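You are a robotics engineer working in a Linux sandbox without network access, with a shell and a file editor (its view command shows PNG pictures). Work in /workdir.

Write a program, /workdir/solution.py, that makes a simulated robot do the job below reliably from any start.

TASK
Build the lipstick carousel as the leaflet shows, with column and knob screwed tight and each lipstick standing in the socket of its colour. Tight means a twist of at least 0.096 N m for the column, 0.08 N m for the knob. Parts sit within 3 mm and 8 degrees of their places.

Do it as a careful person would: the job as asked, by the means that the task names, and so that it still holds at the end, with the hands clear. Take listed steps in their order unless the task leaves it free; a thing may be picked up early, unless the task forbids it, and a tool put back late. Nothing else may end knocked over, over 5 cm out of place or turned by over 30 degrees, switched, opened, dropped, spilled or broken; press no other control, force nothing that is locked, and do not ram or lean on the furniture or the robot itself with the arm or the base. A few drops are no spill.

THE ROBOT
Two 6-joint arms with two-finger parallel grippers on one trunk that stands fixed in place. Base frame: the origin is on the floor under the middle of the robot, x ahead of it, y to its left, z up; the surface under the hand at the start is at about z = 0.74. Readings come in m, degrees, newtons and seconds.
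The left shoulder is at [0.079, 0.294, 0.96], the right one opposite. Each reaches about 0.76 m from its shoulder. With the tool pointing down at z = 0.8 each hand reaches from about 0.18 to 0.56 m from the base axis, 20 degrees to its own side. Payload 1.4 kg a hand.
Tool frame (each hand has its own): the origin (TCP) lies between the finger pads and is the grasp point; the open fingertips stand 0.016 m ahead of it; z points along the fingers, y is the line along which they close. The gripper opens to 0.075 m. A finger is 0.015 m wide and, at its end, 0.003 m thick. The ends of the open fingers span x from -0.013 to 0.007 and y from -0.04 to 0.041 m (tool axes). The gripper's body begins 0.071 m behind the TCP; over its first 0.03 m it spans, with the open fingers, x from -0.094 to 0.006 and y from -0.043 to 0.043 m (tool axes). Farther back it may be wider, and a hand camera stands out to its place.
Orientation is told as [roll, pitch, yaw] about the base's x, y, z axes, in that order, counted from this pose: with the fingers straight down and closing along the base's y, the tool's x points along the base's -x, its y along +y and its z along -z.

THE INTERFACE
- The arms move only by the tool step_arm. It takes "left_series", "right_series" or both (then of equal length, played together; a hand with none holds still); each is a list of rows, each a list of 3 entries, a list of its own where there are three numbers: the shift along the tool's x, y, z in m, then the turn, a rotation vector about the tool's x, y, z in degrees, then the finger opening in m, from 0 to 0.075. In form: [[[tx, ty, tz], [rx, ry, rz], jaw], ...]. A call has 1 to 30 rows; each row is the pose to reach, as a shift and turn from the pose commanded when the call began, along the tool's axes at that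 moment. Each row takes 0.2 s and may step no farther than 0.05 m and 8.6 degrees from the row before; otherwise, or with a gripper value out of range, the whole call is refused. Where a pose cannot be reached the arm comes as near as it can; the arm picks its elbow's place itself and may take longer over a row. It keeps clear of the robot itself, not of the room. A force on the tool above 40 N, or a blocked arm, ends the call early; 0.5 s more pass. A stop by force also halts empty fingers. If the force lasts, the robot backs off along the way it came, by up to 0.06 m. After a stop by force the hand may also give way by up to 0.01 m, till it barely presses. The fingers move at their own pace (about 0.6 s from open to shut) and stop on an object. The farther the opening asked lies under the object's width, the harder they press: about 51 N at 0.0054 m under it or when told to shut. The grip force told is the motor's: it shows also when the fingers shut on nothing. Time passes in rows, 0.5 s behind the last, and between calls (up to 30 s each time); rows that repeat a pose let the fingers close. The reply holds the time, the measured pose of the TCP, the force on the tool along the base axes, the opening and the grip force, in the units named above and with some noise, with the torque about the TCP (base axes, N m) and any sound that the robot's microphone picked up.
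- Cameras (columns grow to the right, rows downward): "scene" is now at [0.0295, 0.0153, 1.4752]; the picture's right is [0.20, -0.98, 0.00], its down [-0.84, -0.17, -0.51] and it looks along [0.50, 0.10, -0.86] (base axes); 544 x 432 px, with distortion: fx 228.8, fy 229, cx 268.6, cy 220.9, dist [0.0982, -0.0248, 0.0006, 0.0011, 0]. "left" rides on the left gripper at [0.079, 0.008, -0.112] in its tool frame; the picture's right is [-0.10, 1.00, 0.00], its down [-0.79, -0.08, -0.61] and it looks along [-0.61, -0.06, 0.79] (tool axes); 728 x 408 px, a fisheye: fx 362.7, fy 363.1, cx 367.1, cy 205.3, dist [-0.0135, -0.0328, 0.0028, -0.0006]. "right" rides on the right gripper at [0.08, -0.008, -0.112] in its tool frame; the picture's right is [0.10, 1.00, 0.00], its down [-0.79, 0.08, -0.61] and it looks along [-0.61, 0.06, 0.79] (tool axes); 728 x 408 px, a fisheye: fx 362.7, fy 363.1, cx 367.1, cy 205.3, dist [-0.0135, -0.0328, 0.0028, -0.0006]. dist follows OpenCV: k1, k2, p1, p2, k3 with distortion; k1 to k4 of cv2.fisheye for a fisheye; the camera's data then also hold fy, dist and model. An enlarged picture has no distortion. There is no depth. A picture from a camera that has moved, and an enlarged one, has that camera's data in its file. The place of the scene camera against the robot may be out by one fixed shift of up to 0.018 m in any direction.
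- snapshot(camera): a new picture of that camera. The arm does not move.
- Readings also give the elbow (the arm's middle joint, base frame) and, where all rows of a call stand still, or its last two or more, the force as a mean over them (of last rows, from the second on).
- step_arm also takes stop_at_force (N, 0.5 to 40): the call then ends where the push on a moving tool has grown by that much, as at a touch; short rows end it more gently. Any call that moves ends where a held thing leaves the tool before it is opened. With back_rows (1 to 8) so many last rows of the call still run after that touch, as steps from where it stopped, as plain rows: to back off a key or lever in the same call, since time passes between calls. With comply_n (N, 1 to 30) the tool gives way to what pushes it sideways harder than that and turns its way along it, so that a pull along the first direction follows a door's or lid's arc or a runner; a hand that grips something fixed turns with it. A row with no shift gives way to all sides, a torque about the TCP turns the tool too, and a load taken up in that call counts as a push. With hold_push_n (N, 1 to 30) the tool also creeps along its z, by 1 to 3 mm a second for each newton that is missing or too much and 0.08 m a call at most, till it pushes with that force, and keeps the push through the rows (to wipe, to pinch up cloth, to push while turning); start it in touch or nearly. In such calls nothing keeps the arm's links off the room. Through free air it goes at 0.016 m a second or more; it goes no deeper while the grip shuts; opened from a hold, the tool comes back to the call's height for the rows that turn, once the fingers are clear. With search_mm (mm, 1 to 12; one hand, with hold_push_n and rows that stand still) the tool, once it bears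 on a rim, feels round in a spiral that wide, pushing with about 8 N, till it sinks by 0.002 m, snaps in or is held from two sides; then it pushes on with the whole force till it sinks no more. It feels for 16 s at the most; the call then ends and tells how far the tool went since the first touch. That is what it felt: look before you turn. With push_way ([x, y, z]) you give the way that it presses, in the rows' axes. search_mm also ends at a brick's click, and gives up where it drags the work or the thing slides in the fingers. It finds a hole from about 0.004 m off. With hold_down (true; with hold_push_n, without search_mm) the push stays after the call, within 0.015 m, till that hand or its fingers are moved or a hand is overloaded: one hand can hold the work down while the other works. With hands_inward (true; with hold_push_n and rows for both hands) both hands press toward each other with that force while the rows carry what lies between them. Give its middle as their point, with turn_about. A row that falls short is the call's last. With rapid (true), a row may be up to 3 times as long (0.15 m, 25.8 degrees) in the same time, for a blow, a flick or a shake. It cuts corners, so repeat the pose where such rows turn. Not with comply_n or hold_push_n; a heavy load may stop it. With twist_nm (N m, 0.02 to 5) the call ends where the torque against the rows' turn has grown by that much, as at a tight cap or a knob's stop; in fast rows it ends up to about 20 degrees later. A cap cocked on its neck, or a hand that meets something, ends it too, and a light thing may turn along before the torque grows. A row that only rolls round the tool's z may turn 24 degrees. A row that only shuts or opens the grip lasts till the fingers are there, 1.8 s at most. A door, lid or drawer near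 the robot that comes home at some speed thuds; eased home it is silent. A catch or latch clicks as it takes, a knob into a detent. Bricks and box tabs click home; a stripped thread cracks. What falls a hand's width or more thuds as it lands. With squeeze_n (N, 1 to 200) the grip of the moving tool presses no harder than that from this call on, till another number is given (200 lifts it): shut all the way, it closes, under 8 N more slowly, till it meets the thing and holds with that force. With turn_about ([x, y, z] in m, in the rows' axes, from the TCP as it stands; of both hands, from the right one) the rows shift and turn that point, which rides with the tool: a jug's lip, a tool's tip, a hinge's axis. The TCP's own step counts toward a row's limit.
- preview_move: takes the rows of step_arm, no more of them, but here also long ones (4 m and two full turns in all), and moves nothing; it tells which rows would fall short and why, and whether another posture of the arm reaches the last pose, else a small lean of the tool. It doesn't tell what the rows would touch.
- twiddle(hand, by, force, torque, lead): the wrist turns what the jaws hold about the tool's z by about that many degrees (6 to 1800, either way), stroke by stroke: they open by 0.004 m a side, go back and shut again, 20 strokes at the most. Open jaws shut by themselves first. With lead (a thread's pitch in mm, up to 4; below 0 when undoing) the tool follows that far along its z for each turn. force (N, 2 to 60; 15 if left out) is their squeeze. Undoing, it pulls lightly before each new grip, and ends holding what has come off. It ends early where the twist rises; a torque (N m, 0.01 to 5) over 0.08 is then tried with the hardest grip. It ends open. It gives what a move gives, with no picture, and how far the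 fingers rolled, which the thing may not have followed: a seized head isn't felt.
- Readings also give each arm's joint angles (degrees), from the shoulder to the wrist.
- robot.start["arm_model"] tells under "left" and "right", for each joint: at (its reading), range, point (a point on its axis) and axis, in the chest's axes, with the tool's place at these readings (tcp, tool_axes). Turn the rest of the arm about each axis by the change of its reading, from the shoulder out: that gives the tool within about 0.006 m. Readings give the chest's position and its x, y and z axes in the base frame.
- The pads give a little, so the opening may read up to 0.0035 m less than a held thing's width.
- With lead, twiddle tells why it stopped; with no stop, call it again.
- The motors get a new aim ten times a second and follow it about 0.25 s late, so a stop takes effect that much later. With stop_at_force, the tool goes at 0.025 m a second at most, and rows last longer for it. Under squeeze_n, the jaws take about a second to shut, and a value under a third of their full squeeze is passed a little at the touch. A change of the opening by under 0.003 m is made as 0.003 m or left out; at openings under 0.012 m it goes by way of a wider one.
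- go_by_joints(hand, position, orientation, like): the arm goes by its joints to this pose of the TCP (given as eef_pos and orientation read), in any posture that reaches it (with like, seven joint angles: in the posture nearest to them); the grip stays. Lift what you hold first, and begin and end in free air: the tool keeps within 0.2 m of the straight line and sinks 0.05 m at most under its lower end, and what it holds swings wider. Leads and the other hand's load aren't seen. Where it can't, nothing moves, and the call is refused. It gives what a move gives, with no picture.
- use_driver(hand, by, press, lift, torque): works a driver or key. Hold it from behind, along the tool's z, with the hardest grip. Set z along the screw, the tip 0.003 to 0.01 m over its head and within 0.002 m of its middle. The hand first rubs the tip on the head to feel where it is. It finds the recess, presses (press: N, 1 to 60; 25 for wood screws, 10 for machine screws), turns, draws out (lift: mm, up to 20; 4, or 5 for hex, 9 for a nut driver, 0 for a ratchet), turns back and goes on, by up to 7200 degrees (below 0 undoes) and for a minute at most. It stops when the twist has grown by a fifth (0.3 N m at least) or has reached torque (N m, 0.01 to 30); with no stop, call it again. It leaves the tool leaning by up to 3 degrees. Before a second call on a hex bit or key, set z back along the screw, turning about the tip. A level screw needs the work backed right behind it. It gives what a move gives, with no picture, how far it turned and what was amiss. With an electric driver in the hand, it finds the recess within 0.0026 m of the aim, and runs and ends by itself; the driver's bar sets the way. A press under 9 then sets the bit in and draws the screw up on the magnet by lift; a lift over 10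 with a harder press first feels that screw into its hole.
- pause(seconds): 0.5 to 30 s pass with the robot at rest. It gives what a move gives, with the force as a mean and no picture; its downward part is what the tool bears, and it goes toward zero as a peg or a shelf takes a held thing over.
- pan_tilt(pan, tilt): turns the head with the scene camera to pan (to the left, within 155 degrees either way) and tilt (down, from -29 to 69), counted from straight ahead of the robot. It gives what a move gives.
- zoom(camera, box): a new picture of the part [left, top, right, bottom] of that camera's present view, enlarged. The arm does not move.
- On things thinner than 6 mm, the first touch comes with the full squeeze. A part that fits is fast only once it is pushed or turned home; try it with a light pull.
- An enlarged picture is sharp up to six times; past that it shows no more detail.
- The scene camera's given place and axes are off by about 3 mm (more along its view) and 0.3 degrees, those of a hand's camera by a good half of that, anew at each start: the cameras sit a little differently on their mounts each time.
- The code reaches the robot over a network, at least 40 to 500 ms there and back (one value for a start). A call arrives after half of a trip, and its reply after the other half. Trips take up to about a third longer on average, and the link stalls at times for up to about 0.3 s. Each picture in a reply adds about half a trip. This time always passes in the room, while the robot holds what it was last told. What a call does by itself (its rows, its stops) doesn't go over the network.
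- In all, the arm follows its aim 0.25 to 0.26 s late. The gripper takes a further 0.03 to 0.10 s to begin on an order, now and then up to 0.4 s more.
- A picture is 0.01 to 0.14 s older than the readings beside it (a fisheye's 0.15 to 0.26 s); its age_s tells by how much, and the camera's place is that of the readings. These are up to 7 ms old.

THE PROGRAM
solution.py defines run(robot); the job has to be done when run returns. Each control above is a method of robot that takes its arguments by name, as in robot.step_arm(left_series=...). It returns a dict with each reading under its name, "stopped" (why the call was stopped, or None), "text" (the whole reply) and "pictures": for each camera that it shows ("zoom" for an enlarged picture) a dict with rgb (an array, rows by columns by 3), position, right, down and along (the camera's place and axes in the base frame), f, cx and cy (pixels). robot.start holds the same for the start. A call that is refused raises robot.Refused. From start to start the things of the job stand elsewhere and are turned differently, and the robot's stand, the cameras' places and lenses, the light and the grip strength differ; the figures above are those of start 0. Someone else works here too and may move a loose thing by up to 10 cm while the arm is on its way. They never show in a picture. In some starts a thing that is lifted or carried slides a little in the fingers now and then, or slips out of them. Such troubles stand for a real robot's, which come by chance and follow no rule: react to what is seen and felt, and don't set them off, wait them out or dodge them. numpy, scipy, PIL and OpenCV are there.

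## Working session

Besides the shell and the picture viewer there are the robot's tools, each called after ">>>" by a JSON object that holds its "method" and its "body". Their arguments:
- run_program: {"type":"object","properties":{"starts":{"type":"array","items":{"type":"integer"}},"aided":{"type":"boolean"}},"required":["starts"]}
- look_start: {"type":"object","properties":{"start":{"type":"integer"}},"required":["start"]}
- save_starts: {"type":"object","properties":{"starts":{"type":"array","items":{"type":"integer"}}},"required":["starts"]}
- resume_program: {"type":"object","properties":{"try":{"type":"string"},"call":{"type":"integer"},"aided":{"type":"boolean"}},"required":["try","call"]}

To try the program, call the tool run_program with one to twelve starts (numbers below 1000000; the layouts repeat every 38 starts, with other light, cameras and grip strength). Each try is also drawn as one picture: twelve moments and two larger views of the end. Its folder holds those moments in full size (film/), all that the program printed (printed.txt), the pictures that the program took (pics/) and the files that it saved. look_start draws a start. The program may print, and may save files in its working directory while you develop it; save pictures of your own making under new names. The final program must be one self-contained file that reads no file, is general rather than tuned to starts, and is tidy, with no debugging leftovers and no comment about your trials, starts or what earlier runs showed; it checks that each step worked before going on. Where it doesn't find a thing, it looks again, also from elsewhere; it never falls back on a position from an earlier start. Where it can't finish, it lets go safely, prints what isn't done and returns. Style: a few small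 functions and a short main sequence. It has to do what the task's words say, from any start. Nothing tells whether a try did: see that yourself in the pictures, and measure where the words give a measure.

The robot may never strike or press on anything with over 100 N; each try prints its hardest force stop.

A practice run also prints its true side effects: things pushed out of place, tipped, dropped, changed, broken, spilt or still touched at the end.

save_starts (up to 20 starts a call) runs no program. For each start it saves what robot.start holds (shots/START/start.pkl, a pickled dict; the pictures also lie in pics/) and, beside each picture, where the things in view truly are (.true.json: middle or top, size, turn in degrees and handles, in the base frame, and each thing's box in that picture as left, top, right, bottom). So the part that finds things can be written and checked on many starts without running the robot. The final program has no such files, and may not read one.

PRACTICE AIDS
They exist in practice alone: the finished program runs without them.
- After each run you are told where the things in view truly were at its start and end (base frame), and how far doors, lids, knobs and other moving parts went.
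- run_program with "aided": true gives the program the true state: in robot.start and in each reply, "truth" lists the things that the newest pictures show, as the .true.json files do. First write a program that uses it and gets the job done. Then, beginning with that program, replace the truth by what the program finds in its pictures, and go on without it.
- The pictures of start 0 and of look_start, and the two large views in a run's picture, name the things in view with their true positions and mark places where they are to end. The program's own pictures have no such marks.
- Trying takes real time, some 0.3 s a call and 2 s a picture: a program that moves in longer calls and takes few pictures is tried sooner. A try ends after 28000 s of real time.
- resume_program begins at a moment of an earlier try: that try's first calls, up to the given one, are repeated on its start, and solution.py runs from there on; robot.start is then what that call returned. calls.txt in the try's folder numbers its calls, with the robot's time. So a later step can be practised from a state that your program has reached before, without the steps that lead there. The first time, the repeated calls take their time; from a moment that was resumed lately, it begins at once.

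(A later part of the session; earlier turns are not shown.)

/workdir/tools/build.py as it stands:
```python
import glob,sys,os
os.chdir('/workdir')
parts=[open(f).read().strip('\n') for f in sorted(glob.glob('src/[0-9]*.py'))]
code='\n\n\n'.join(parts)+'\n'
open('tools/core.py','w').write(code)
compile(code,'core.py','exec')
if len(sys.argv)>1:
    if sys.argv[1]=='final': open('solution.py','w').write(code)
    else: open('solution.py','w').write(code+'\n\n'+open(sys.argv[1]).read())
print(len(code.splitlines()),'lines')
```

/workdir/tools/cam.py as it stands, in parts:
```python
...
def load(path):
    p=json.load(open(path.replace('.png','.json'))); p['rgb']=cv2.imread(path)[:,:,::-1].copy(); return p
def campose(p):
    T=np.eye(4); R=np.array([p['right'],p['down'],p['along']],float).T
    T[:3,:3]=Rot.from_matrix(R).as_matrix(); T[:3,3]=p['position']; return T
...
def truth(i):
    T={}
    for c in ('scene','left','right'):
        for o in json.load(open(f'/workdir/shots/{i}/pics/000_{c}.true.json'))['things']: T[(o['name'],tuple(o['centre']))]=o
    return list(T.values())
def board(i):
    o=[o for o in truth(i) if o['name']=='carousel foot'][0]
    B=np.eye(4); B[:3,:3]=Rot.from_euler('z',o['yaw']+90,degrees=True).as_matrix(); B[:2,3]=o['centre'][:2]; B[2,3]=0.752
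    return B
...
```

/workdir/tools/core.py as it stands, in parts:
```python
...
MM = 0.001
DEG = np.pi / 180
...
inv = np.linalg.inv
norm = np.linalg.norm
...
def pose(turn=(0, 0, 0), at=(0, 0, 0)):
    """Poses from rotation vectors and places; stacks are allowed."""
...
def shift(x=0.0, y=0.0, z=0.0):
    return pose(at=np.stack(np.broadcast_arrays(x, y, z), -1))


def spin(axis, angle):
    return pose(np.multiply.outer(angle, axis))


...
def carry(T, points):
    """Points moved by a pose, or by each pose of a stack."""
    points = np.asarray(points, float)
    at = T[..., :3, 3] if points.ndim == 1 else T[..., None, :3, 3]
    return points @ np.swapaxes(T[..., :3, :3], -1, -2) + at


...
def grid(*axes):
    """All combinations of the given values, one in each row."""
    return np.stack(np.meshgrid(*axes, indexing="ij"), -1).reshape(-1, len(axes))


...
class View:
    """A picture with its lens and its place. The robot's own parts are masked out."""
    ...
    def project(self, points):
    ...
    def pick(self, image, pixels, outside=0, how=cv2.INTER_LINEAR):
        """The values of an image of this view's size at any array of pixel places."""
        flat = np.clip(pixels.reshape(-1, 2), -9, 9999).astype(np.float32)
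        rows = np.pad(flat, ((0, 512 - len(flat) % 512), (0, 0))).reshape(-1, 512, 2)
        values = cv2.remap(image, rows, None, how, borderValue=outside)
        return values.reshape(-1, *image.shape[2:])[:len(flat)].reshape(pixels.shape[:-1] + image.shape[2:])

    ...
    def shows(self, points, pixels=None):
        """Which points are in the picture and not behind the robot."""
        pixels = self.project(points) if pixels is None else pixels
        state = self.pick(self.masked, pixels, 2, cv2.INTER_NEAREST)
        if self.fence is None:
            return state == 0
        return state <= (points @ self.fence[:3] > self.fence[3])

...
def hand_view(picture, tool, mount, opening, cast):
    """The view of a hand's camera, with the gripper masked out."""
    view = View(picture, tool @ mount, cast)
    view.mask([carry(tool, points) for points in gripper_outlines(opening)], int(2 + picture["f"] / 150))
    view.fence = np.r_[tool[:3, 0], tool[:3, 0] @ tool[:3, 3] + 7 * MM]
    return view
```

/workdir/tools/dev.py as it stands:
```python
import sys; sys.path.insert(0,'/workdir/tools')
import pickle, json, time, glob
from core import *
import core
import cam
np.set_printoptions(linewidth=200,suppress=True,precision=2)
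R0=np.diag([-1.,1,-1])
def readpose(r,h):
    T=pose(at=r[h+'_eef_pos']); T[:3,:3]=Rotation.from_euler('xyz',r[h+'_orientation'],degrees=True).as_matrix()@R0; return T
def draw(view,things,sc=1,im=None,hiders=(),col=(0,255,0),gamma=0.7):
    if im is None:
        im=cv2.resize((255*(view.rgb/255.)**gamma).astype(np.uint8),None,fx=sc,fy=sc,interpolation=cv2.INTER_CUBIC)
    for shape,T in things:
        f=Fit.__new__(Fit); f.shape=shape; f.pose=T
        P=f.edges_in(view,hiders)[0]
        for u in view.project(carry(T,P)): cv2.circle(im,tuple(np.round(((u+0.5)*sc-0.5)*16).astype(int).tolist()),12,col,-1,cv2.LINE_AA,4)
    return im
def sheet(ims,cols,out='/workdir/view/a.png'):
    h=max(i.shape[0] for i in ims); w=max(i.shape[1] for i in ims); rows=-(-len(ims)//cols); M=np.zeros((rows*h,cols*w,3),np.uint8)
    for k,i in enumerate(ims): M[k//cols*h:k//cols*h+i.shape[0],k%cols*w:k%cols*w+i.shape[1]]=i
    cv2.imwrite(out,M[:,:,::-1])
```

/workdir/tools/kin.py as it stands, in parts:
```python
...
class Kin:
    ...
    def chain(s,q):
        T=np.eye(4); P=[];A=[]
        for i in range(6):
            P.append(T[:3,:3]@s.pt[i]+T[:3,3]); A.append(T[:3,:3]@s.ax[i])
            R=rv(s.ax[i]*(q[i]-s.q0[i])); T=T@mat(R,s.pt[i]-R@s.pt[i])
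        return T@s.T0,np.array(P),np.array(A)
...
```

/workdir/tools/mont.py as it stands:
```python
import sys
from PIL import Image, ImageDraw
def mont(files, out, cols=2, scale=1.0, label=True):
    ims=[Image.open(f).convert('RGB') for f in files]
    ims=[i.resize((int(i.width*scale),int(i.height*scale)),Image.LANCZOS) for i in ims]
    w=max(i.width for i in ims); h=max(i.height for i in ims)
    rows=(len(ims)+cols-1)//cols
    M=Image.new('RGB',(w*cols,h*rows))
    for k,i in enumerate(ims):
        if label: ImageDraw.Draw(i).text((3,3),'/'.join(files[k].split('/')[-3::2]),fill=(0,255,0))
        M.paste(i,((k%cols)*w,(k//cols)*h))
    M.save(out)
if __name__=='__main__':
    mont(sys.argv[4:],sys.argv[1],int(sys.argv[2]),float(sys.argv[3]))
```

View /workdir/start0/pics/000_scene.png

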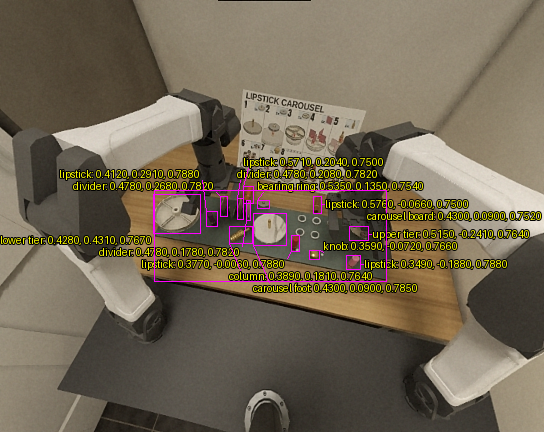

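View /workdir/view/a.png

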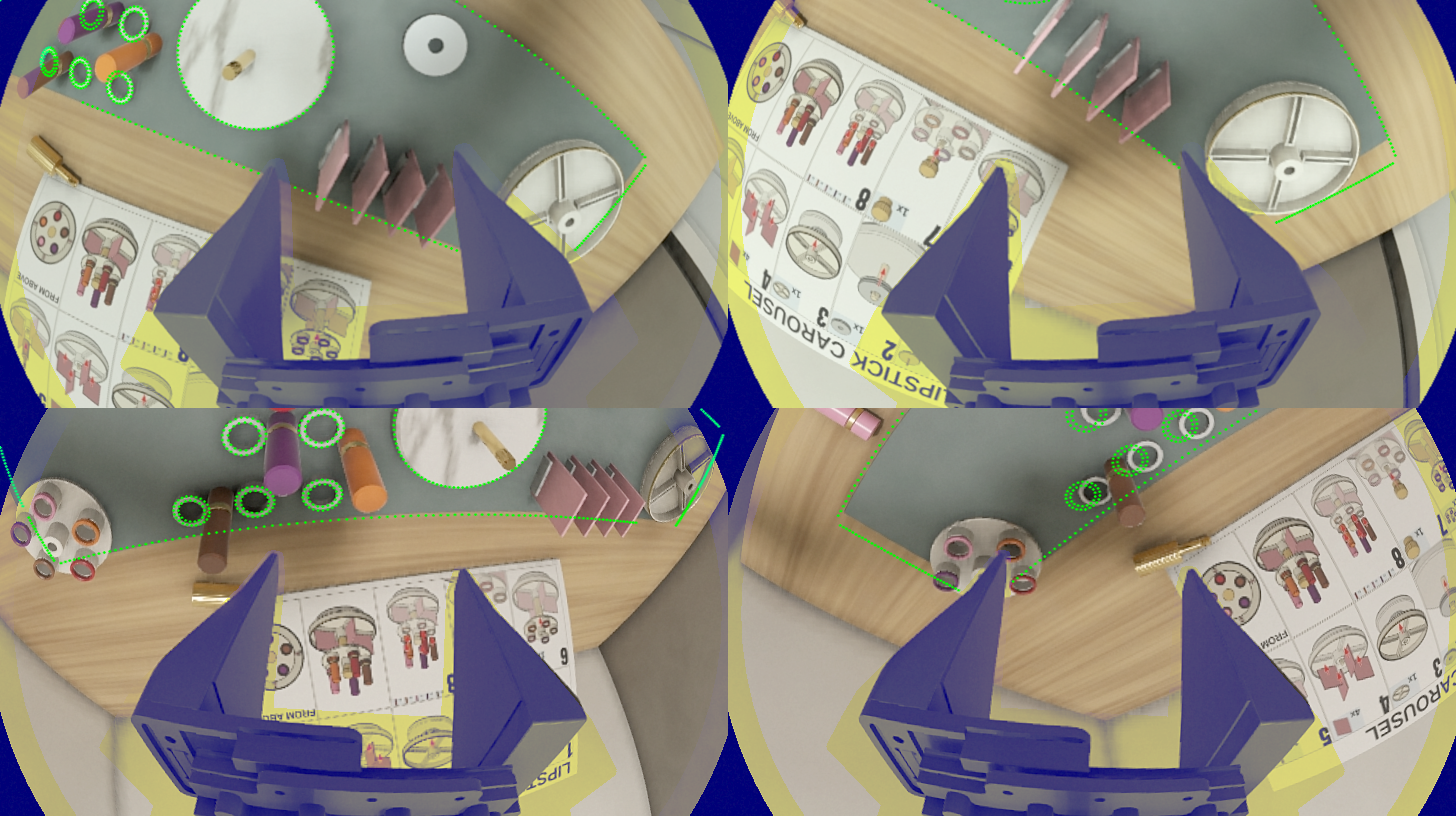

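```bash
cd /workdir; export PYTHONPATH=$PYTHONPATH:/workdir/tools; python3 -c "
import cam,numpy as np
for i in list(range(20))+list(range(38,44)):
    T=cam.truth(i); B=np.linalg.inv(cam.board(i))
    for o in T:
        if o['name']=='carousel board': print(i,o['size'],np.round((B@np.r_[o['centre'],1])[:3]*1000),o.get('yaw'))
"; cat tools/ba.py | head -50; cat shots/10/pics/000_scene.true.json | head -c 1500
```

```text
0 [0.78, 0.2, 0.024] [0. 0. 0.] -90.0
1 [0.78, 0.2, 0.024] [0. 0. 0.] -90.0
2 [0.78, 0.2, 0.024] [0. 0. 0.] -90.0
3 [0.78, 0.2, 0.024] [0. 0. 0.] -90.0
4 [0.78, 0.2, 0.024] [0. 0. 0.] -90.0
5 [0.78, 0.2, 0.024] [0. 0. 0.] -90.0
6 [0.78, 0.2, 0.024] [0. 0. 0.] -90.0
7 [0.78, 0.2, 0.024] [0. 0. 0.] -135.0
8 [0.78, 0.2, 0.024] [0. 0. 0.] -90.0
9 [0.78, 0.2, 0.024] [0. 0. 0.] -90.0
10 [0.78, 0.2, 0.024] [0. 0. 0.] -90.0
12 [0.78, 0.2, 0.024] [0. 0. 0.] -90.0
13 [0.78, 0.2, 0.024] [0. 0. 0.] -90.0
14 [0.78, 0.2, 0.024] [0. 0. 0.] -90.0
15 [0.78, 0.2, 0.024] [0. 0. 0.] -90.0
16 [0.78, 0.2, 0.024] [0. 0. 0.] -90.0
17 [0.78, 0.2, 0.024] [0. 0. 0.] -90.0
18 [0.78, 0.2, 0.024] [0. 0. 0.] -90.0
19 [0.78, 0.2, 0.024] [0. 0. 0.] -90.0
38 [0.78, 0.2, 0.024] [0. 0. 0.] -90.0
39 [0.78, 0.2, 0.024] [0. 0. 0.] -90.0
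40 [0.78, 0.2, 0.024] [0. 0. 0.] -90.0
41 [0.78, 0.2, 0.024] [0. 0. 0.] -90.0
42 [0.78, 0.2, 0.024] [0. 0. 0.] -90.0
43 [0.78, 0.2, 0.024] [0. 0. 0.] -90.0
import numpy as np, cv2, pickle
from cam import *; from kin import *
from scipy.ndimage import map_coordinates
from scipy.optimize import least_squares
G=dict(bx=0.1,by=0.39,fr=0.06,fz=0.010,rx1=0.066,rx2=0.014,ry1=-0.108,rdy=-0.052,ro=0.0145,ri=0.011,rz=0.008,px=-0.062,py1=-0.108,py2=-0.19,pr=0.0042,pz=0.008,tx=-0.23,postr=0.005,bz=-0.001)
BR=np.array([-1,-1,-1])/1.7; WOOD=np.array([2.5,-1.5,-1.0])
def samples(g,C):
    P=[];O=[];Q=[];K=[]
    def rim(x,y,r,z,n,cue,name,sg=1):
        a=np.arange(n)*2*np.pi/n; o=np.c_[np.cos(a),np.sin(a),0*a]
        P.append([x,y,z]+r*o); O.append(sg*o); Q.append(np.tile(cue,(n,1))); K.extend([name]*n)
    def line(p,q,o,n,cue,name):
        t=(np.arange(n)[:,None]+.5)/n; P.append(np.array(p)*(1-t)+np.array(q)*t); O.append(np.tile(o,(n,1))*1.); Q.append(np.tile(cue,(n,1))); K.extend([name]*n)
    for s in (-1,1):
        z=-0.012 if s*C[0]>0.1 else g['bz']
        line([s*g['bx'],-g['by'],z],[s*g['bx'],g['by'],z],[s,0,0],130,WOOD,'bnear' if z<-0.01 else 'bfar')
        z=-0.012 if s*C[1]>0.39 else g['bz']
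        line([-g['bx'],s*g['by'],z],[g['bx'],s*g['by'],z],[0,s,0],30,WOOD,'bend')
    line([g['tx'],-0.58,-0.012],[g['tx'],0.58,-0.012],[-1,0,0],80,-WOOD*0.3+BR*0.7,'table')
    rim(0,0,g['fr'],g['fz'],120,BR,'foot')
    for x,k in ((g['rx1'],0),(g['rx1'],1),(g['rx1'],2),(g['rx2'],0),(g['rx2'],1)):
        rim(x,g['ry1']+k*g['rdy'],g['ro'],g['rz'],30,BR,'ro'); rim(x,g['ry1']+k*g['rdy'],g['ri'],g['rz'],24,BR,'ri',-1)
    for y in (g['py1'],g['py2']): rim(g['px'],y,g['pr'],g['pz'],12,BR,'peg')
    return np.vstack(P),np.vstack(O),np.vstack(Q),np.array(K)
def gmask(p,h):
    m=np.zeros(p['rgb'].shape[:2],np.uint8)
    if p.get('model')!='fisheye': return m
    poly=np.array([[268,150],[290,200],[292,345],[370,345],[370,312],[450,305],[446,170],[460,135],[520,225],[610,300],[585,408],[160,408],[148,305],[200,240]])
    if h=='right': poly=poly*[-1,1]+[734,0]
    cv2.fillPoly(m,[poly.astype(np.int32)],1); m=cv2.dilate(m,np.ones((13,13),np.uint8))
    yy,xx=np.mgrid[:408,:728]; m[np.hypot(xx-367,yy-205)>352]=1
    return m
def measure(p,T,P,O,Q,R,mask,minr=0.03):
    u=proj(p,P,T); t=proj(p,P+1e-4*np.cross([0,0,1],O),T)-u; o=proj(p,P+1e-4*O,T)-u
    n=np.c_[t[:,1],-t[:,0]]; n/=np.linalg.norm(n,axis=1,keepdims=True)+1e-12; n*=np.sign((n*o).sum(1))[:,None]
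    H,W=mask.shape; c=(P-T[:3,3])@T[:3,2]
    ok=(u[:,0]>3)&(u[:,0]<W-4)&(u[:,1]>3)&(u[:,1]<H-4)&(c>0.02)
    ok[ok]=mask[u[ok,1].astype(int),u[ok,0].astype(int)]==0
    s=np.arange(-R-1,R+1.01,0.5); im=p['rgb'].astype(np.float32)
    tt=np.c_[-n[:,1],n[:,0]]; prof=0
    for k in (-1,0,1):
        xy=(u[:,None]+s[None,:,None]*n[:,None]+k*tt[:,None]).astype(np.float32); prof=prof+cv2.remap(im,xy[...,0],xy[...,1],cv2.INTER_CUBIC,borderMode=cv2.BORDER_REPLICATE)/3
    gr=((prof[:,2:]-prof[:,:-2])*Q[:,None]).sum(2)/(prof.mean((1,2))[:,None]+10); s=s[1:-1]
    sc=gr*np.exp(-0.5*(s/R)**2); i=np.clip(sc.argmax(1),1,len(s)-2); a=np.arange(len(i))
    l,m,r=gr[a,i-1],gr[a,i],gr[a,i+1]; d=s[i]+0.25*np.clip((l-r)/np.minimum(l-2*m+r,-1e-9),-2,2)
    ok&=(m>minr)&(m>=l)&(m>=r)
    return ok,u+d[:,None]*n,n,d
def step(T,x): return T@mat(rv(x[:3]),x[3:])
def classes(p):
    im=cv2.GaussianBlur(p['rgb'].astype(np.float32),(0,0),1.5)+4
{"time_s": 0.0, "things": [{"name": "bearing ring", "centre": [0.368, 0.258, 0.756], "size": [0.048, 0.048, 0.008], "yaw": -90.0, "tilt": 0, "foot_top_z": [0.752, 0.76], "box": [221, 216, 232, 226]}, {"name": "lower tier", "centre": [0.436, 0.461, 0.767], "size": [0.156, 0.156, 0.03], "yaw": 48.0, "tilt": 0, "foot_top_z": [0.752, 0.782], "box": [166, 182, 205, 214]}, {"name": "divider", "centre": [0.478, 0.318, 0.782], "size": [0.05, 0.003, 0.06], "yaw": 0.0, "tilt": 0, "foot_top_z": [0.752, 0.812], "box": [218, 185, 224, 202]}, {"name": "divider", "centre": [0.478, 0.288, 0.782], "size": [0.05, 0.003, 0.06], "yaw": 0.0, "tilt": 0, "foot_top_z": [0.752, 0.812], "box": [224, 186, 230, 203]}, {"name": "divider", "centre": [0.478, 0.258, 0.782], "size": [0.05, 0.003, 0.06], "yaw": 0.0, "tilt": 0, "foot_top_z": [0.752, 0.812], "box": [231, 187, 236, 204]}, {"name":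 "divider", "centre": [0.478, 0.228, 0.782], "size": [0.05, 0.003, 0.06], "yaw": 0.0, "tilt": 0, "foot_top_z": [0.752, 0.812]}, {"name": "upper tier", "centre": [0.484, -0.207, 0.764], "size": [0.116, 0.116, 0.024], "yaw": 110.0, "tilt": 0, "foot_top_z": [0.752, 0.776], "box": [327, 211, 354, 231]}, {"name": "lipstick", "centre": [0.384, 0.009, 0.788], "size": [0.02, 0.02, 0.072], "yaw": 39.0, "tilt": 0, "foot_top_z": [0.752, 0.824], "box": [284, 219, 291, 231]}, {"name": "lipstick", "centre": [0.452, 0.053, 0.788], "size": [0.02, 0.02, 0.072], "yaw": 116.0, "tilt": 0, "foot_top_z": [0.752, 0.824], "box": [276, 203, 282
```

```bash
cd /workdir; export PYTHONPATH=$PYTHONPATH:/workdir/tools; sed -n 50,80p tools/ba.py; python3 -c "
import pickle
L=pickle.load(open('runs/005_start10/log3.pkl','rb')); print(type(L), L.keys() if isinstance(L,dict) else len(L)); 
e=(L['log'] if isinstance(L,dict) else L)[2]; print(e.keys())
print({k:v for k,v in L.items() if k not in('log','start')} if isinstance(L,dict) else '')
"
```

```text
    im=cv2.GaussianBlur(p['rgb'].astype(np.float32),(0,0),1.5)+4
    return np.log(im[...,0]/im[...,1])
def coarse(p,T,mask):
    rg=classes(p); x,y=np.meshgrid(np.arange(-0.155,0.16,0.01),np.arange(-0.455,0.46,0.01)); X=np.c_[x.ravel(),y.ravel(),0*x.ravel()]
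    ins=(abs(X[:,0])<0.1)&(abs(X[:,1])<0.39); foot=np.hypot(X[:,0],X[:,1])<0.06
    X[~ins,2]=-0.012; w=np.where(ins,1.,-1.); w[foot]=-0.5
    green=np.clip((0.0-rg)/0.05,-1,1); green[mask>0]=0
    best=None
    for sp,ce in ((0.025,None),(0.008,1)):
        c0=np.zeros(3) if best is None else best[1]
        for d in np.stack(np.meshgrid(*[np.arange(-3,4)]*3),-1).reshape(-1,3)*sp+c0:
            u=proj(p,X,step(T,np.r_[d,0,0,0])).astype(np.float32)
            s=(cv2.remap(green,u[None,:,0],u[None,:,1],cv2.INTER_LINEAR)[0]*w).sum()
            if best is None or s>best[0]: best=(s,d)
    return step(T,np.r_[best[1],0,0,0])
def refine(p,T,mask,g=G,Rs=(10,7,5,3,2,2),T0=None):
    for R in Rs:
        P,O,Q,K=samples(g,T[:3,3]); ok,u,n,d=measure(p,T,P,O,Q,R,mask)
        f=lambda x: np.r_[((proj(p,P[ok],step(T,x))-u[ok])*n[ok]).sum(1),x[3:]/0.01*(R/2),x[:3]/0.05]
        s=least_squares(f,np.zeros(6),loss='cauchy',f_scale=R/6,x_scale=[.01]*3+[.003]*3,max_nfev=10); T=step(T,s.x)
    return T,(ok,u,n,s.fun[:-6],K)
def draw(p,T,g=G,sc=2):
    im=cv2.resize(p['rgb'],None,fx=sc,fy=sc,interpolation=cv2.INTER_CUBIC); P=samples(g,T[:3,3])[0]
    P=P[(P-T[:3,3])@T[:3,2]>0.01]
    for u in proj(p,P,T): cv2.circle(im,tuple(np.round((u+0.5)*sc-0.5).astype(int).tolist()),1,(0,255,0),-1)
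    return im
<class 'dict'> dict_keys(['log', 'start'])
dict_keys(['h', 'r', 'cmd', 'pic', 'T', 'T0', 'n', 'med', 'H'])
{}
```

```bash
cd /workdir; export PYTHONPATH=$PYTHONPATH:/workdir/tools; cat > /tmp/t8.py <<'E'
from dev import *
ims=[]
for run,st in (('005_start16',16),('005_start10',10)):
    L=pickle.load(open(f'/workdir/runs/{run}/log3.pkl','rb'))
    acc=[]
    for e in L['log']:
        if e['n']<150 or e['med']>0.3: continue
        h=e['h']; tool=inv(cam.board(st))@readpose(e['r'],h); M=inv(tool)@inv(cam.board(st))@cam.campose(e['pic'])
        v=hand_view(e['pic'],e['T']@inv(M),M,0.075,(0,0))
        P=grid(np.arange(150,-150,-0.6),np.arange(450,-450,-0.6),[-3]).reshape(500,1500,3)*MM
        u=v.project(P); im=v.pick(v.rgb,u).astype(np.float32); im[~v.shows(P,u)]=np.nan; acc.append(im.astype(np.float16))
    im=np.nan_to_num(np.nanmedian(np.array(acc),0)).astype(np.uint8); print(len(acc))
    for y in (-390,390): c=int((450-y)/0.6); im[::3,c]=(0,255,0)
    for x in (-100,100): c=int((150-x)/0.6); im[c,::3]=(0,255,0)
    ims.append(im)
sheet(ims,1)
E
python3 /tmp/t8.py 2>&1 | tail -5
```

```text
42
49
```

View /workdir/view/a.png

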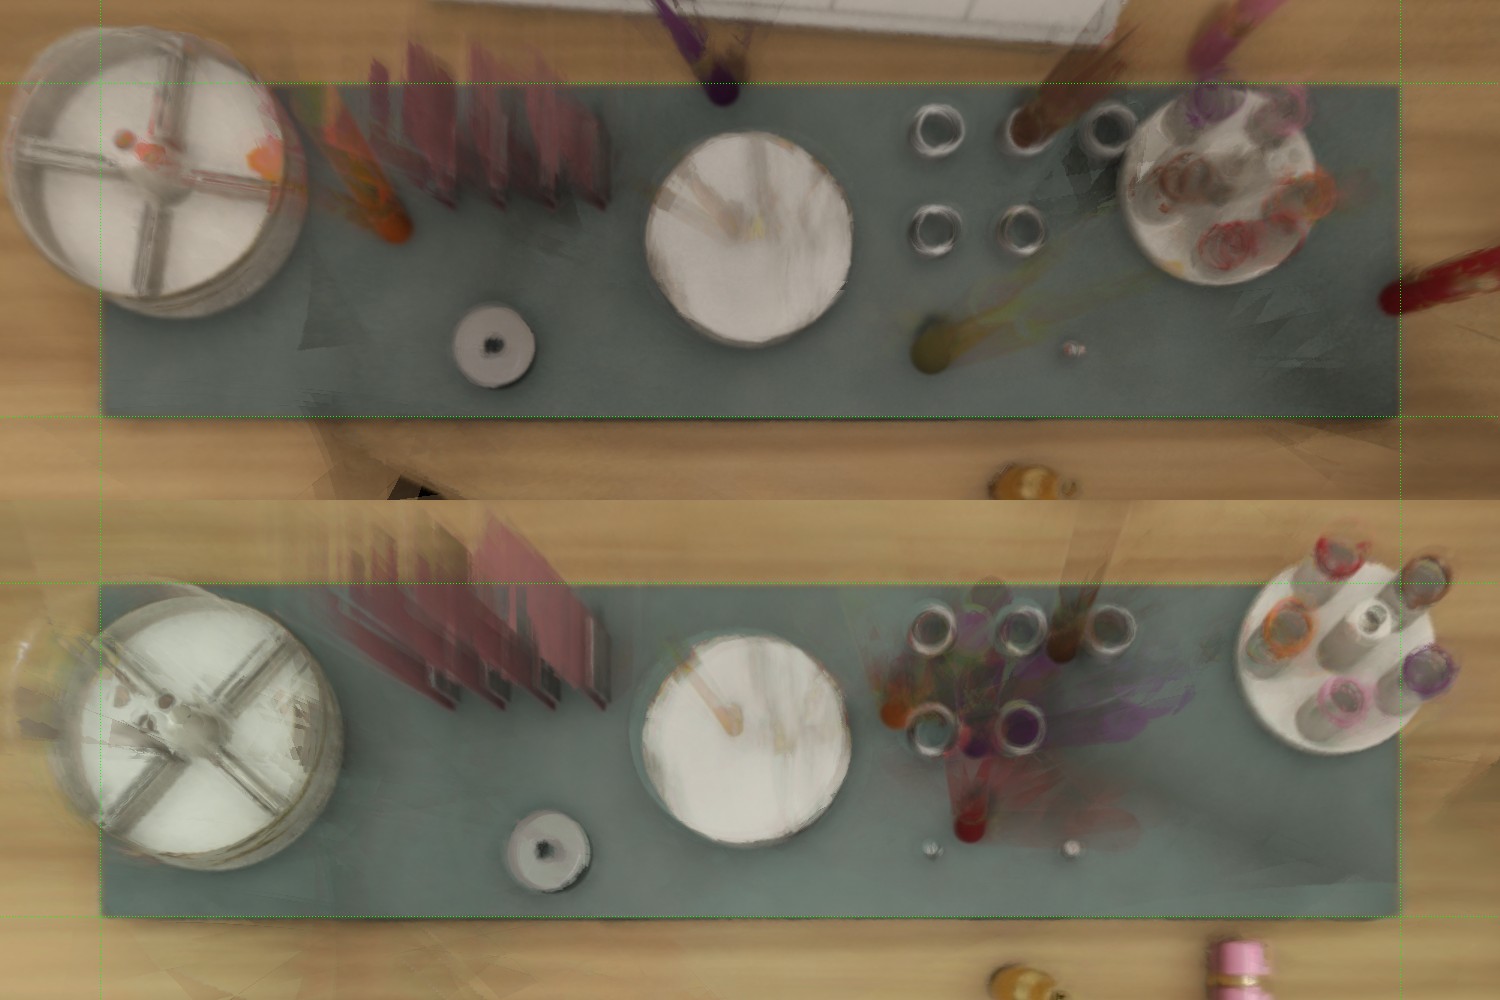

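```bash
cd /workdir; export PYTHONPATH=$PYTHONPATH:/workdir/tools; python3 - <<'E'
import pickle,numpy as np
np.set_printoptions(linewidth=200,suppress=True,precision=4)
from kin import *
s=pickle.load(open('shots/0/start.pkl','rb'))
print([k for k in s])
for h in ('left','right'):
    m=s['arm_model'][h]; print(h,m['at'],m['range'])
    k=Kin(s,h); T,P,A=k.chain(np.radians([0,0,90,90,90,0])); print(np.c_[P,A]); print(T)
for i in list(range(20)):
    s=pickle.load(open(f'shots/{i}/start.pkl','rb')); print(i,s['chest position'],np.round(s['chest axes'],3).ravel()[[0,1,2,5]],s['arm_model']['left']['point'][0],s['left_eef_pos'],s['right_eef_pos'],s['left_orientation'], s['pictures']['scene']['position'], round(s['pictures']['scene']['f']))
E
```

```text
['stopped', 'text', 'clock', 'left_eef_pos', 'left_orientation', 'left_force', 'left_torque', 'left_gripper_width', 'left_finger_force', 'left_joint angles', 'left_elbow', 'right_eef_pos', 'right_orientation', 'right_force', 'right_torque', 'right_gripper_width', 'right_finger_force', 'right_joint angles', 'right_elbow', 'chest position', 'chest axes', 'head pan, tilt', 'pictures', 'arm_model']
left [16.13, 13.3, 0.0, 91.48, 74.78, 89.93, 15.96] [[-148.0, 173.0], [-88.0, 118.0], [0.0, 0.0], [2.0, 175.0], [-88.0, 88.0], [2.0, 178.0], [-118.0, 118.0]]
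[[ 0.06    0.3     0.9191  0.      0.     -1.    ]
 [ 0.08    0.3     0.96    0.0001  1.      0.    ]
 [ 0.0801  0.2999  1.224   0.0001  1.      0.    ]
 [ 0.325   0.3     1.284   0.0001  1.      0.    ]
 [ 0.3645  0.3     1.21    1.     -0.0001  0.    ]
 [ 0.325   0.3     1.1747  0.      0.      1.    ]]
[[-1.      0.     -0.      0.281 ]
 [ 0.      1.     -0.      0.3   ]
 [ 0.     -0.     -1.      1.0437]
 [ 0.      0.      0.      1.    ]]
right [31.07, 15.8, 0.0, 88.35, 75.54, 90.2, 31.32] [[-148.0, 173.0], [-88.0, 118.0], [0.0, 0.0], [2.0, 175.0], [-88.0, 88.0], [2.0, 178.0], [-118.0, 118.0]]
[[ 0.06   -0.3     0.9191  0.      0.      1.    ]
 [ 0.08   -0.3     0.96    0.      1.      0.    ]
 [ 0.08   -0.3     1.224   0.      1.      0.    ]
 [ 0.325  -0.3     1.284   0.      1.     -0.    ]
 [ 0.3645 -0.3     1.21   -1.     -0.      0.    ]
 [ 0.325  -0.3     1.1747  0.0001 -0.     -1.    ]]
[[-1.     -0.0001  0.0001  0.281 ]
 [-0.0001  1.     -0.     -0.3001]
 [-0.0001 -0.     -1.      1.0437]
 [ 0.      0.      0.      1.    ]]
0 [0.0001, 0.0001, 0.9599] [1. 0. 0. 0.] [0.06, 0.3, -0.0409] [0.3376, 0.2069, 0.9718] [0.3121, -0.1221, 0.9717] [-0.2, -0.4, -0.2] [0.0295 0.0153 1.4752] 229
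1 [0.0, 0.0001, 0.9598] [1. 0. 0. 0.] [0.06, 0.3, -0.0409] [0.2692, 0.4544, 0.9705] [0.3014, -0.1439, 0.9719] [0.5, 0.0, 0.2] [-0.0132  0.3861  1.6509] 441
2 [-0.0, 0.0, 0.9599] [1. 0. 0. 0.] [0.06, 0.3, -0.0409] [0.2686, 0.4525, 0.9712] [0.3119, -0.1191, 0.9943] [0.4, 0.1, 0.2] [ 0.1659 -0.0019  1.8149] 418
3 [-0.0, -0.0, 0.9601] [1. 0. 0. 0.] [0.06, 0.3, -0.0409] [0.2249, 0.4963, 1.0197] [0.3222, -0.0881, 0.9722] [0.7, 0.1, 0.5] [0.0808 0.2072 1.8475] 511
4 [-0.0001, 0.0, 0.96] [1. 0. 0. 0.] [0.06, 0.3, -0.0409] [0.2682, 0.4528, 0.9705] [0.2557, -0.098, 1.0079] [0.5, 0.2, 0.2] [0.2517 0.3331 1.7568] 429
5 [-0.0001, -0.0, 0.9599] [1. 0. 0. 0.] [0.06, 0.3, -0.0409] [0.2911, 0.4166, 0.9697] [0.3454, -0.2612, 0.9721] [0.6, -0.1, 0.1] [0.1672 0.299  1.7483] 511
6 [0.0, -0.0001, 0.9599] [1. 0. 0. 0.] [0.06, 0.3, -0.0409] [0.2659, 0.4566, 0.9701] [0.3118, -0.1185, 0.9723] [0.4, 0.1, 0.1] [0.128  0.5102 1.628 ] 404
7 [0.0001, 0.0001, 0.9599] [1. 0. 0. 0.] [0.06, 0.3, -0.0409] [0.3162, 0.3479, 0.9964] [0.3202, -0.4156, 0.972] [0.4, -0.1, 0.2] [ 0.2004 -0.0249  1.8386] 443
8 [-0.0001, -0.0001, 0.9601] [1. 0. 0. 0.] [0.06, 0.3, -0.0409] [0.345, 0.1935, 0.9718] [0.2569, -0.0908, 1.0012] [0.1, -0.2, -0.1] [0.0232 0.0119 1.4692] 265
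9 [-0.0, 0.0001, 0.9601] [1. 0. 0. 0.] [0.06, 0.3, -0.0409] [0.3317, 0.2132, 0.9721] [0.2567, -0.0925, 0.9998] [-0.2, 0.1, -0.1] [0.0287 0.0134 1.4742] 214
10 [0.0, 0.0001, 0.96] [1. 0. 0. 0.] [0.06, 0.3, -0.0409] [0.3419, 0.1977, 0.972] [0.3146, -0.1129, 0.9725] [-0.3, -0.1, -0.1] [0.0252 0.0158 1.4716] 194
11 [-0.0, 0.0001, 0.96] [1. 0. 0. 0.] [0.06, 0.3, -0.0409] [0.2469, 0.4821, 0.9713] [0.3174, -0.1057, 0.9719] [0.6, 0.1, 0.2] [0.1449 0.3538 2.1361] 576
12 [0.0, 0.0002, 0.96] [1. 0. 0. 0.] [0.06, 0.3, -0.0409] [0.3201, 0.2313, 0.9719] [0.322, -0.0879, 0.9723] [0.1, 0.0, -0.1] [0.0466 0.0648 1.7732] 549
13 [-0.0001, 0.0, 0.96] [1. 0. 0. 0.] [0.06, 0.3, -0.0409] [0.252, 0.4724, 0.9711] [0.308, -0.1296, 0.9719] [0.6, 0.1, 0.1] [0.0909 0.1355 1.7883] 514
14 [0.0001, 0.0001, 0.9601] [1. 0. 0. 0.] [0.06, 0.3, -0.0409] [0.2495, 0.4753, 0.9717] [0.3171, -0.1044, 0.9721] [0.7, 0.1, 0.2] [ 0.278  -0.0947  1.7777] 452
15 [-0.0001, -0.0001, 0.9602] [1. 0. 0. 0.] [0.06, 0.3, -0.0409] [0.2826, 0.4307, 1.0043] [0.2967, -0.1539, 0.9719] [0.5, -0.1, 0.2] [ 0.151  -0.2592  1.7707] 492
16 [-0.0, -0.0, 0.9601] [1. 0. 0. 0.] [0.06, 0.3, -0.0409] [0.2339, 0.4936, 0.9726] [0.2659, -0.0655, 0.972] [0.4, 0.1, 0.2] [0.1202 0.6698 1.6413] 441
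17 [0.0, -0.0001, 0.9601] [1. 0. 0. 0.] [0.06, 0.3, -0.0409] [0.2985, 0.1511, 1.029] [0.2997, -0.147, 0.972] [0.1, -0.1, -0.1] [0.0276 0.0071 1.4725] 205
18 [-0.0002, -0.0001, 0.96] [1. 0. 0. 0.] [0.06, 0.3, -0.0409] [0.2978, 0.3991, 0.9707] [0.3508, -0.2667, 0.972] [0.5, 0.1, 0.2] [-0.1281 -0.3418  1.6368] 497
19 [-0.0001, -0.0001, 0.9599] [1. 0. 0. 0.] [0.06, 0.3, -0.0409] [0.2528, 0.4721, 0.9717] [0.3196, -0.1001, 0.9721] [0.5, 0.1, 0.0] [0.1004 0.1271 1.7885] 498
```

```bash
cd /workdir; ls runs runs/005_start10 runs/005_start10/film; cat runs/005_start10/calls.txt | head -5; python3 tools/mont.py view/a.png 2 1.0 runs/005_start10/film/*end* 2>&1 | tail -1
```

```text
runs:
002_start0
004_start3
005_start10
005_start16
006_start16
007_start11

runs/005_start10:
calls.txt
film
film.png
log.pkl
log2.pkl
log3.pkl
log4.pkl
pics
printed.txt
solution.py

runs/005_start10/film:
00_0s.png
01_22s.png
02_36s.png
03_53s.png
04_63s.png
05_82s.png
06_94s.png
07_111s.png
08_123s.png
09_145s.png
10_162s.png
11_182s.png
1 1.7 s step_arm
2 4.3 s step_arm
3 4.6 s snapshot
4 8.5 s step_arm
5 8.8 s snapshot
FileNotFoundError: [Errno 2] No such file or directory: 'runs/005_start10/film/*end*'
```

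View /workdir/runs/005_start10/film.png

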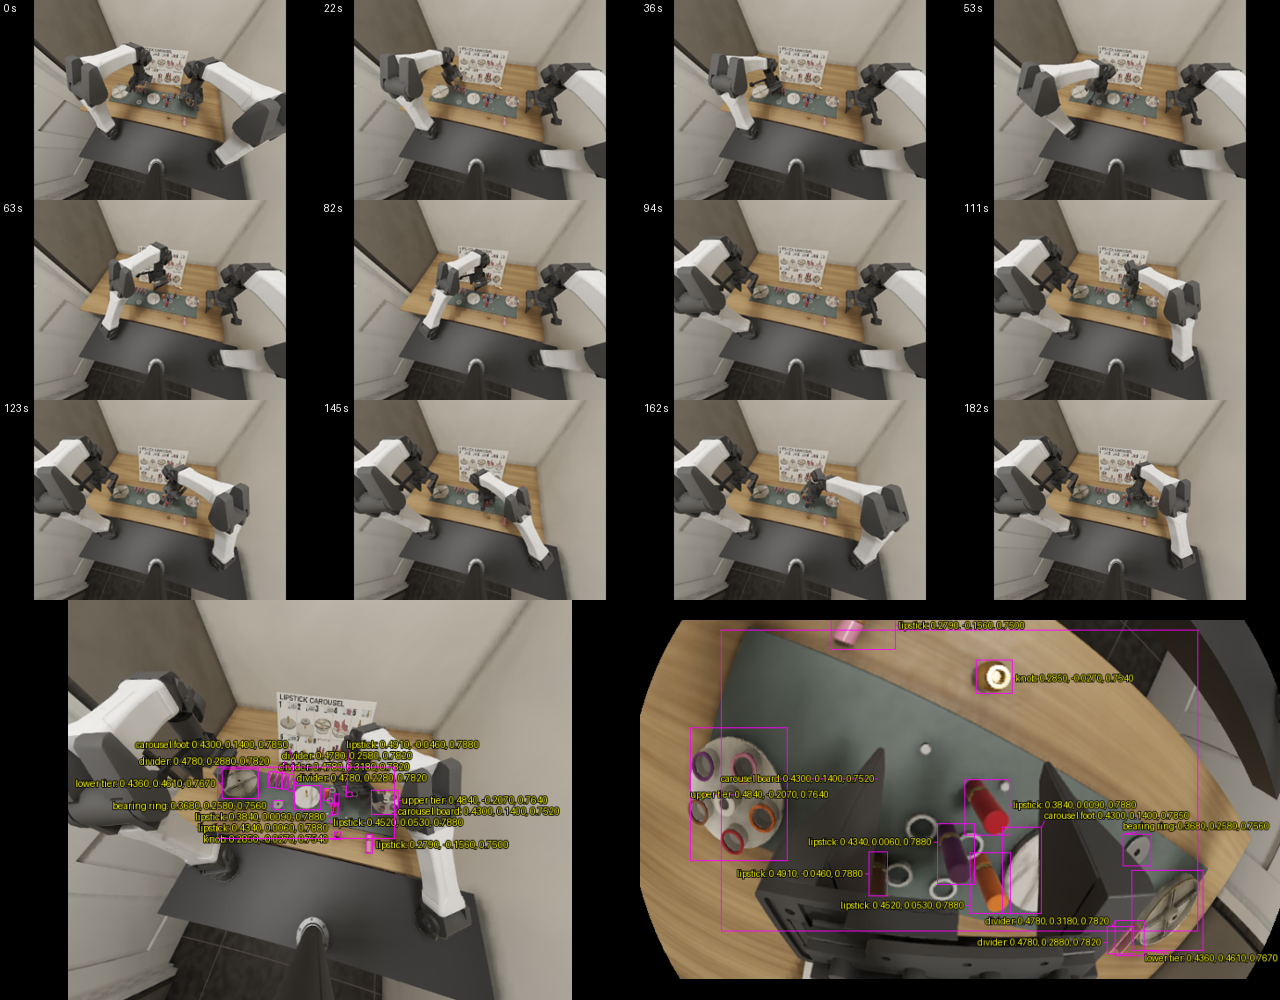

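```bash
cd /workdir; export PYTHONPATH=$PYTHONPATH:/workdir/tools; python3 - <<'E'
from dev import *
import pickle
ims=[]
for i in (0,2,12):
    s=pickle.load(open(f'shots/{i}/start.pkl','rb')); p=s['pictures']['scene']
    v=View(p,cam.campose(p)); P=grid(np.arange(250,-250,-1.2),np.arange(550,-550,-1.2),[893]).reshape(417,-1,3)*MM
    im=v.pick(v.rgb,v.project(P)); im=(255*(im/255)**0.6).astype(np.uint8)
    for x in range(-200,250,50): im[int((250-x)/1.2),::6]=(0,255,0) if x else (255,0,0)
    for y in range(-500,550,100): im[::6,int((550-y)/1.2)]=(0,255,0) if y else (255,0,0)
    ims.append(im)
sheet(ims[:2],1)
E
```

```text
(no output)
```

View /workdir/view/a.png

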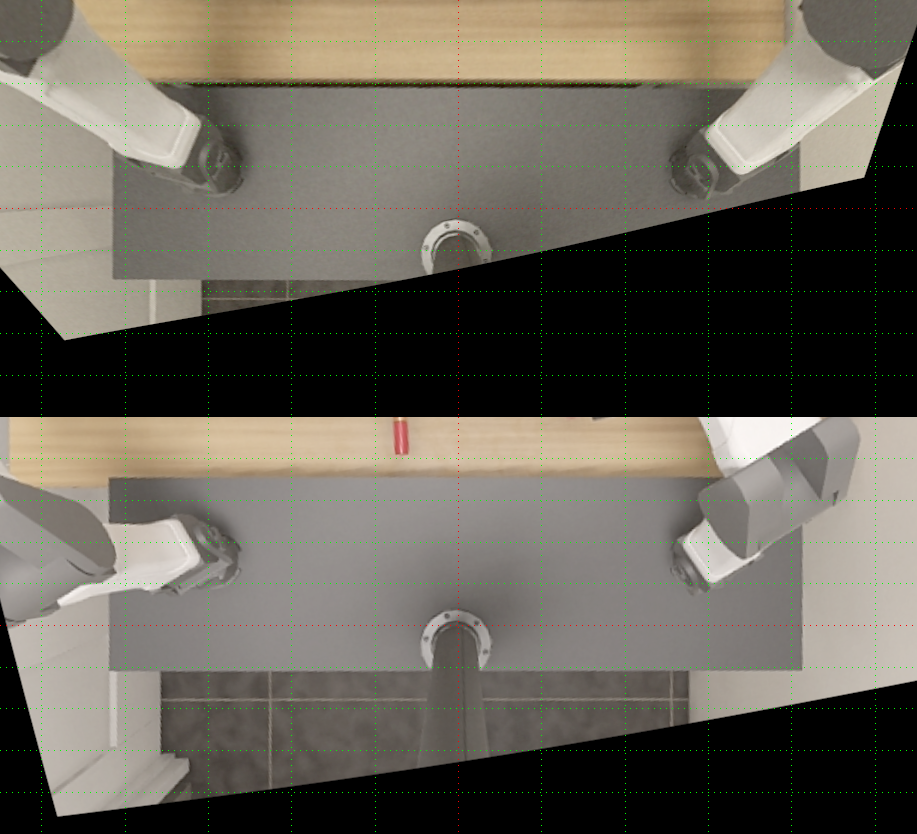

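```bash
cd /workdir
cat > src/45_kinematics.py <<'E'
# ---------------------------------------------------------------- the arm's geometry

DOWN = spin(Y, np.pi)
SHOULDERS = {"left": shift(0.06, 0.3, 0.96), "right": shift(0.06, -0.3, 0.96)}
AXES = [Z, Y, Y, Y, X, Z]
LINKS = np.array([(0, 0, 0), (20, 0, 0), (0, 0, 264), (245, 0, 60), (0, 0, -74), (0, 0, 0)]) * MM
WRIST = np.array([-44, 0, -166.3]) * MM
LIMITS = np.array([(-120, 120), (-85, 112), (-66, 81), (-170, -9), (-72, 72), (-110, 110)]) * DEG


def link_frames(q):
    """The frames of the six links and of the tool, told from the shoulder."""
    frames = [np.eye(4)]
    for joint, (axis, link) in enumerate(zip(AXES, LINKS)):
        frames.append(frames[-1] @ pose(np.multiply.outer(q[..., joint], axis), link))
    return frames[1:] + [frames[-1] @ DOWN @ pose(at=-WRIST)]


def joints_for(T):
    """The joint angles for tool poses told from the shoulder."""
    x, y, z = np.moveaxis(carry(T, WRIST), -1, 0)
    pan = np.arctan2(y, x)
    R = spin(Z, -pan) @ T @ DOWN
    pitch = np.arctan2(R[..., 0, 2], R[..., 2, 2])
    lean = -np.arcsin(np.clip(R[..., 1, 2], -1, 1))
    roll = np.arctan2(R[..., 1, 0], R[..., 1, 1])
    out = np.hypot(x, y) - LINKS[1, 0] - LINKS[4, 2] * np.sin(pitch)
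    up = z - LINKS[4, 2] * np.cos(pitch)
    upper, fore = norm(LINKS[2]), norm(LINKS[3])
    bend = np.arccos(np.clip((out ** 2 + up ** 2 - upper ** 2 - fore ** 2) / (2 * upper * fore), -1, 1))
    shoulder = np.arctan2(out, up) - np.arctan2(fore * np.sin(bend), upper + fore * np.cos(bend))
    elbow = bend - np.arctan2(LINKS[3, 0], LINKS[3, 2])
    return np.stack([pan, shoulder, elbow, pitch - shoulder - elbow, lean, roll], -1)


def joint_room(q):
    """How far the joint that is nearest to its limit is from it; below 0 beyond it."""
    return np.minimum(q - LIMITS[:, 0], LIMITS[:, 1] - q).min(-1)
E
python3 tools/build.py; export PYTHONPATH=$PYTHONPATH:/workdir/tools; cat > /tmp/t9.py <<'E'
from dev import *
L=pickle.load(open('/workdir/runs/005_start10/log3.pkl','rb'))
for e in L['log'][::9]:
    h=e['h']; T=inv(SHOULDERS[h])@readpose(e['r'],h); q=joints_for(T)
    print(h,q/DEG,np.array(e['r'][h+'_joint angles'])[[0,1,3,4,5,6]],np.abs(link_frames(q)[-1]-T).max().round(6), e['n'], round(e['med'],2))
print(e['H'].shape, np.sqrt(np.diag(inv(e['H']))))
E
python3 /tmp/t9.py; grep -rn "'H'" /tmp/*.py | head -3
```

```text
549 lines
left [ 10.56  21.14  11.39 -32.52   0.    43.14] [-10.5  21.1 101.4  57.4  90.   43.2] 0.0 140 0.11
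left [ -0.71  16.51   8.74 -44.85   1.49  46.04] [ 0.7 16.5 98.7 45.1 91.5 46. ] 0.0 67 0.09
left [-25.67   7.33  17.   -25.34  31.03  27.31] [ 25.7   7.4 107.   64.7 121.   27.4] 0.0 139 0.21
left [ -6.96  38.34 -29.19  -6.01  -8.9  -23.74] [  7.   38.3  60.8  84.   81.1 -23.7] 0.0 309 0.1
right [ 46.45  38.77 -21.37 -17.68   0.15  10.35] [ 46.4  38.7  68.7  72.3  89.8 -10.3] 0.0 323 0.17
right [ 43.12  31.13 -12.65 -30.27 -16.13 -71.75] [ 43.1  31.1  77.4  59.7 106.1  71.7] 0.0 324 0.14
right [ 37.06  38.09 -26.22 -11.92  -0.13 -26.96] [37.1 38.1 63.7 78.1 90.1 27. ] 0.0 149 0.23
right [ 38.2   24.09   7.58 -59.69  10.15 -59.48] [38.2 24.1 97.6 30.3 79.8 59.5] 0.0 278 0.18
(6, 6) [0. 0. 0. 0. 0. 0.]
/tmp/t2.py:22:        Hp=(A.T*w)@A; e['H']=Hp
/tmp/t9.py:6:print(e['H'].shape, np.sqrt(np.diag(inv(e['H']))))
```

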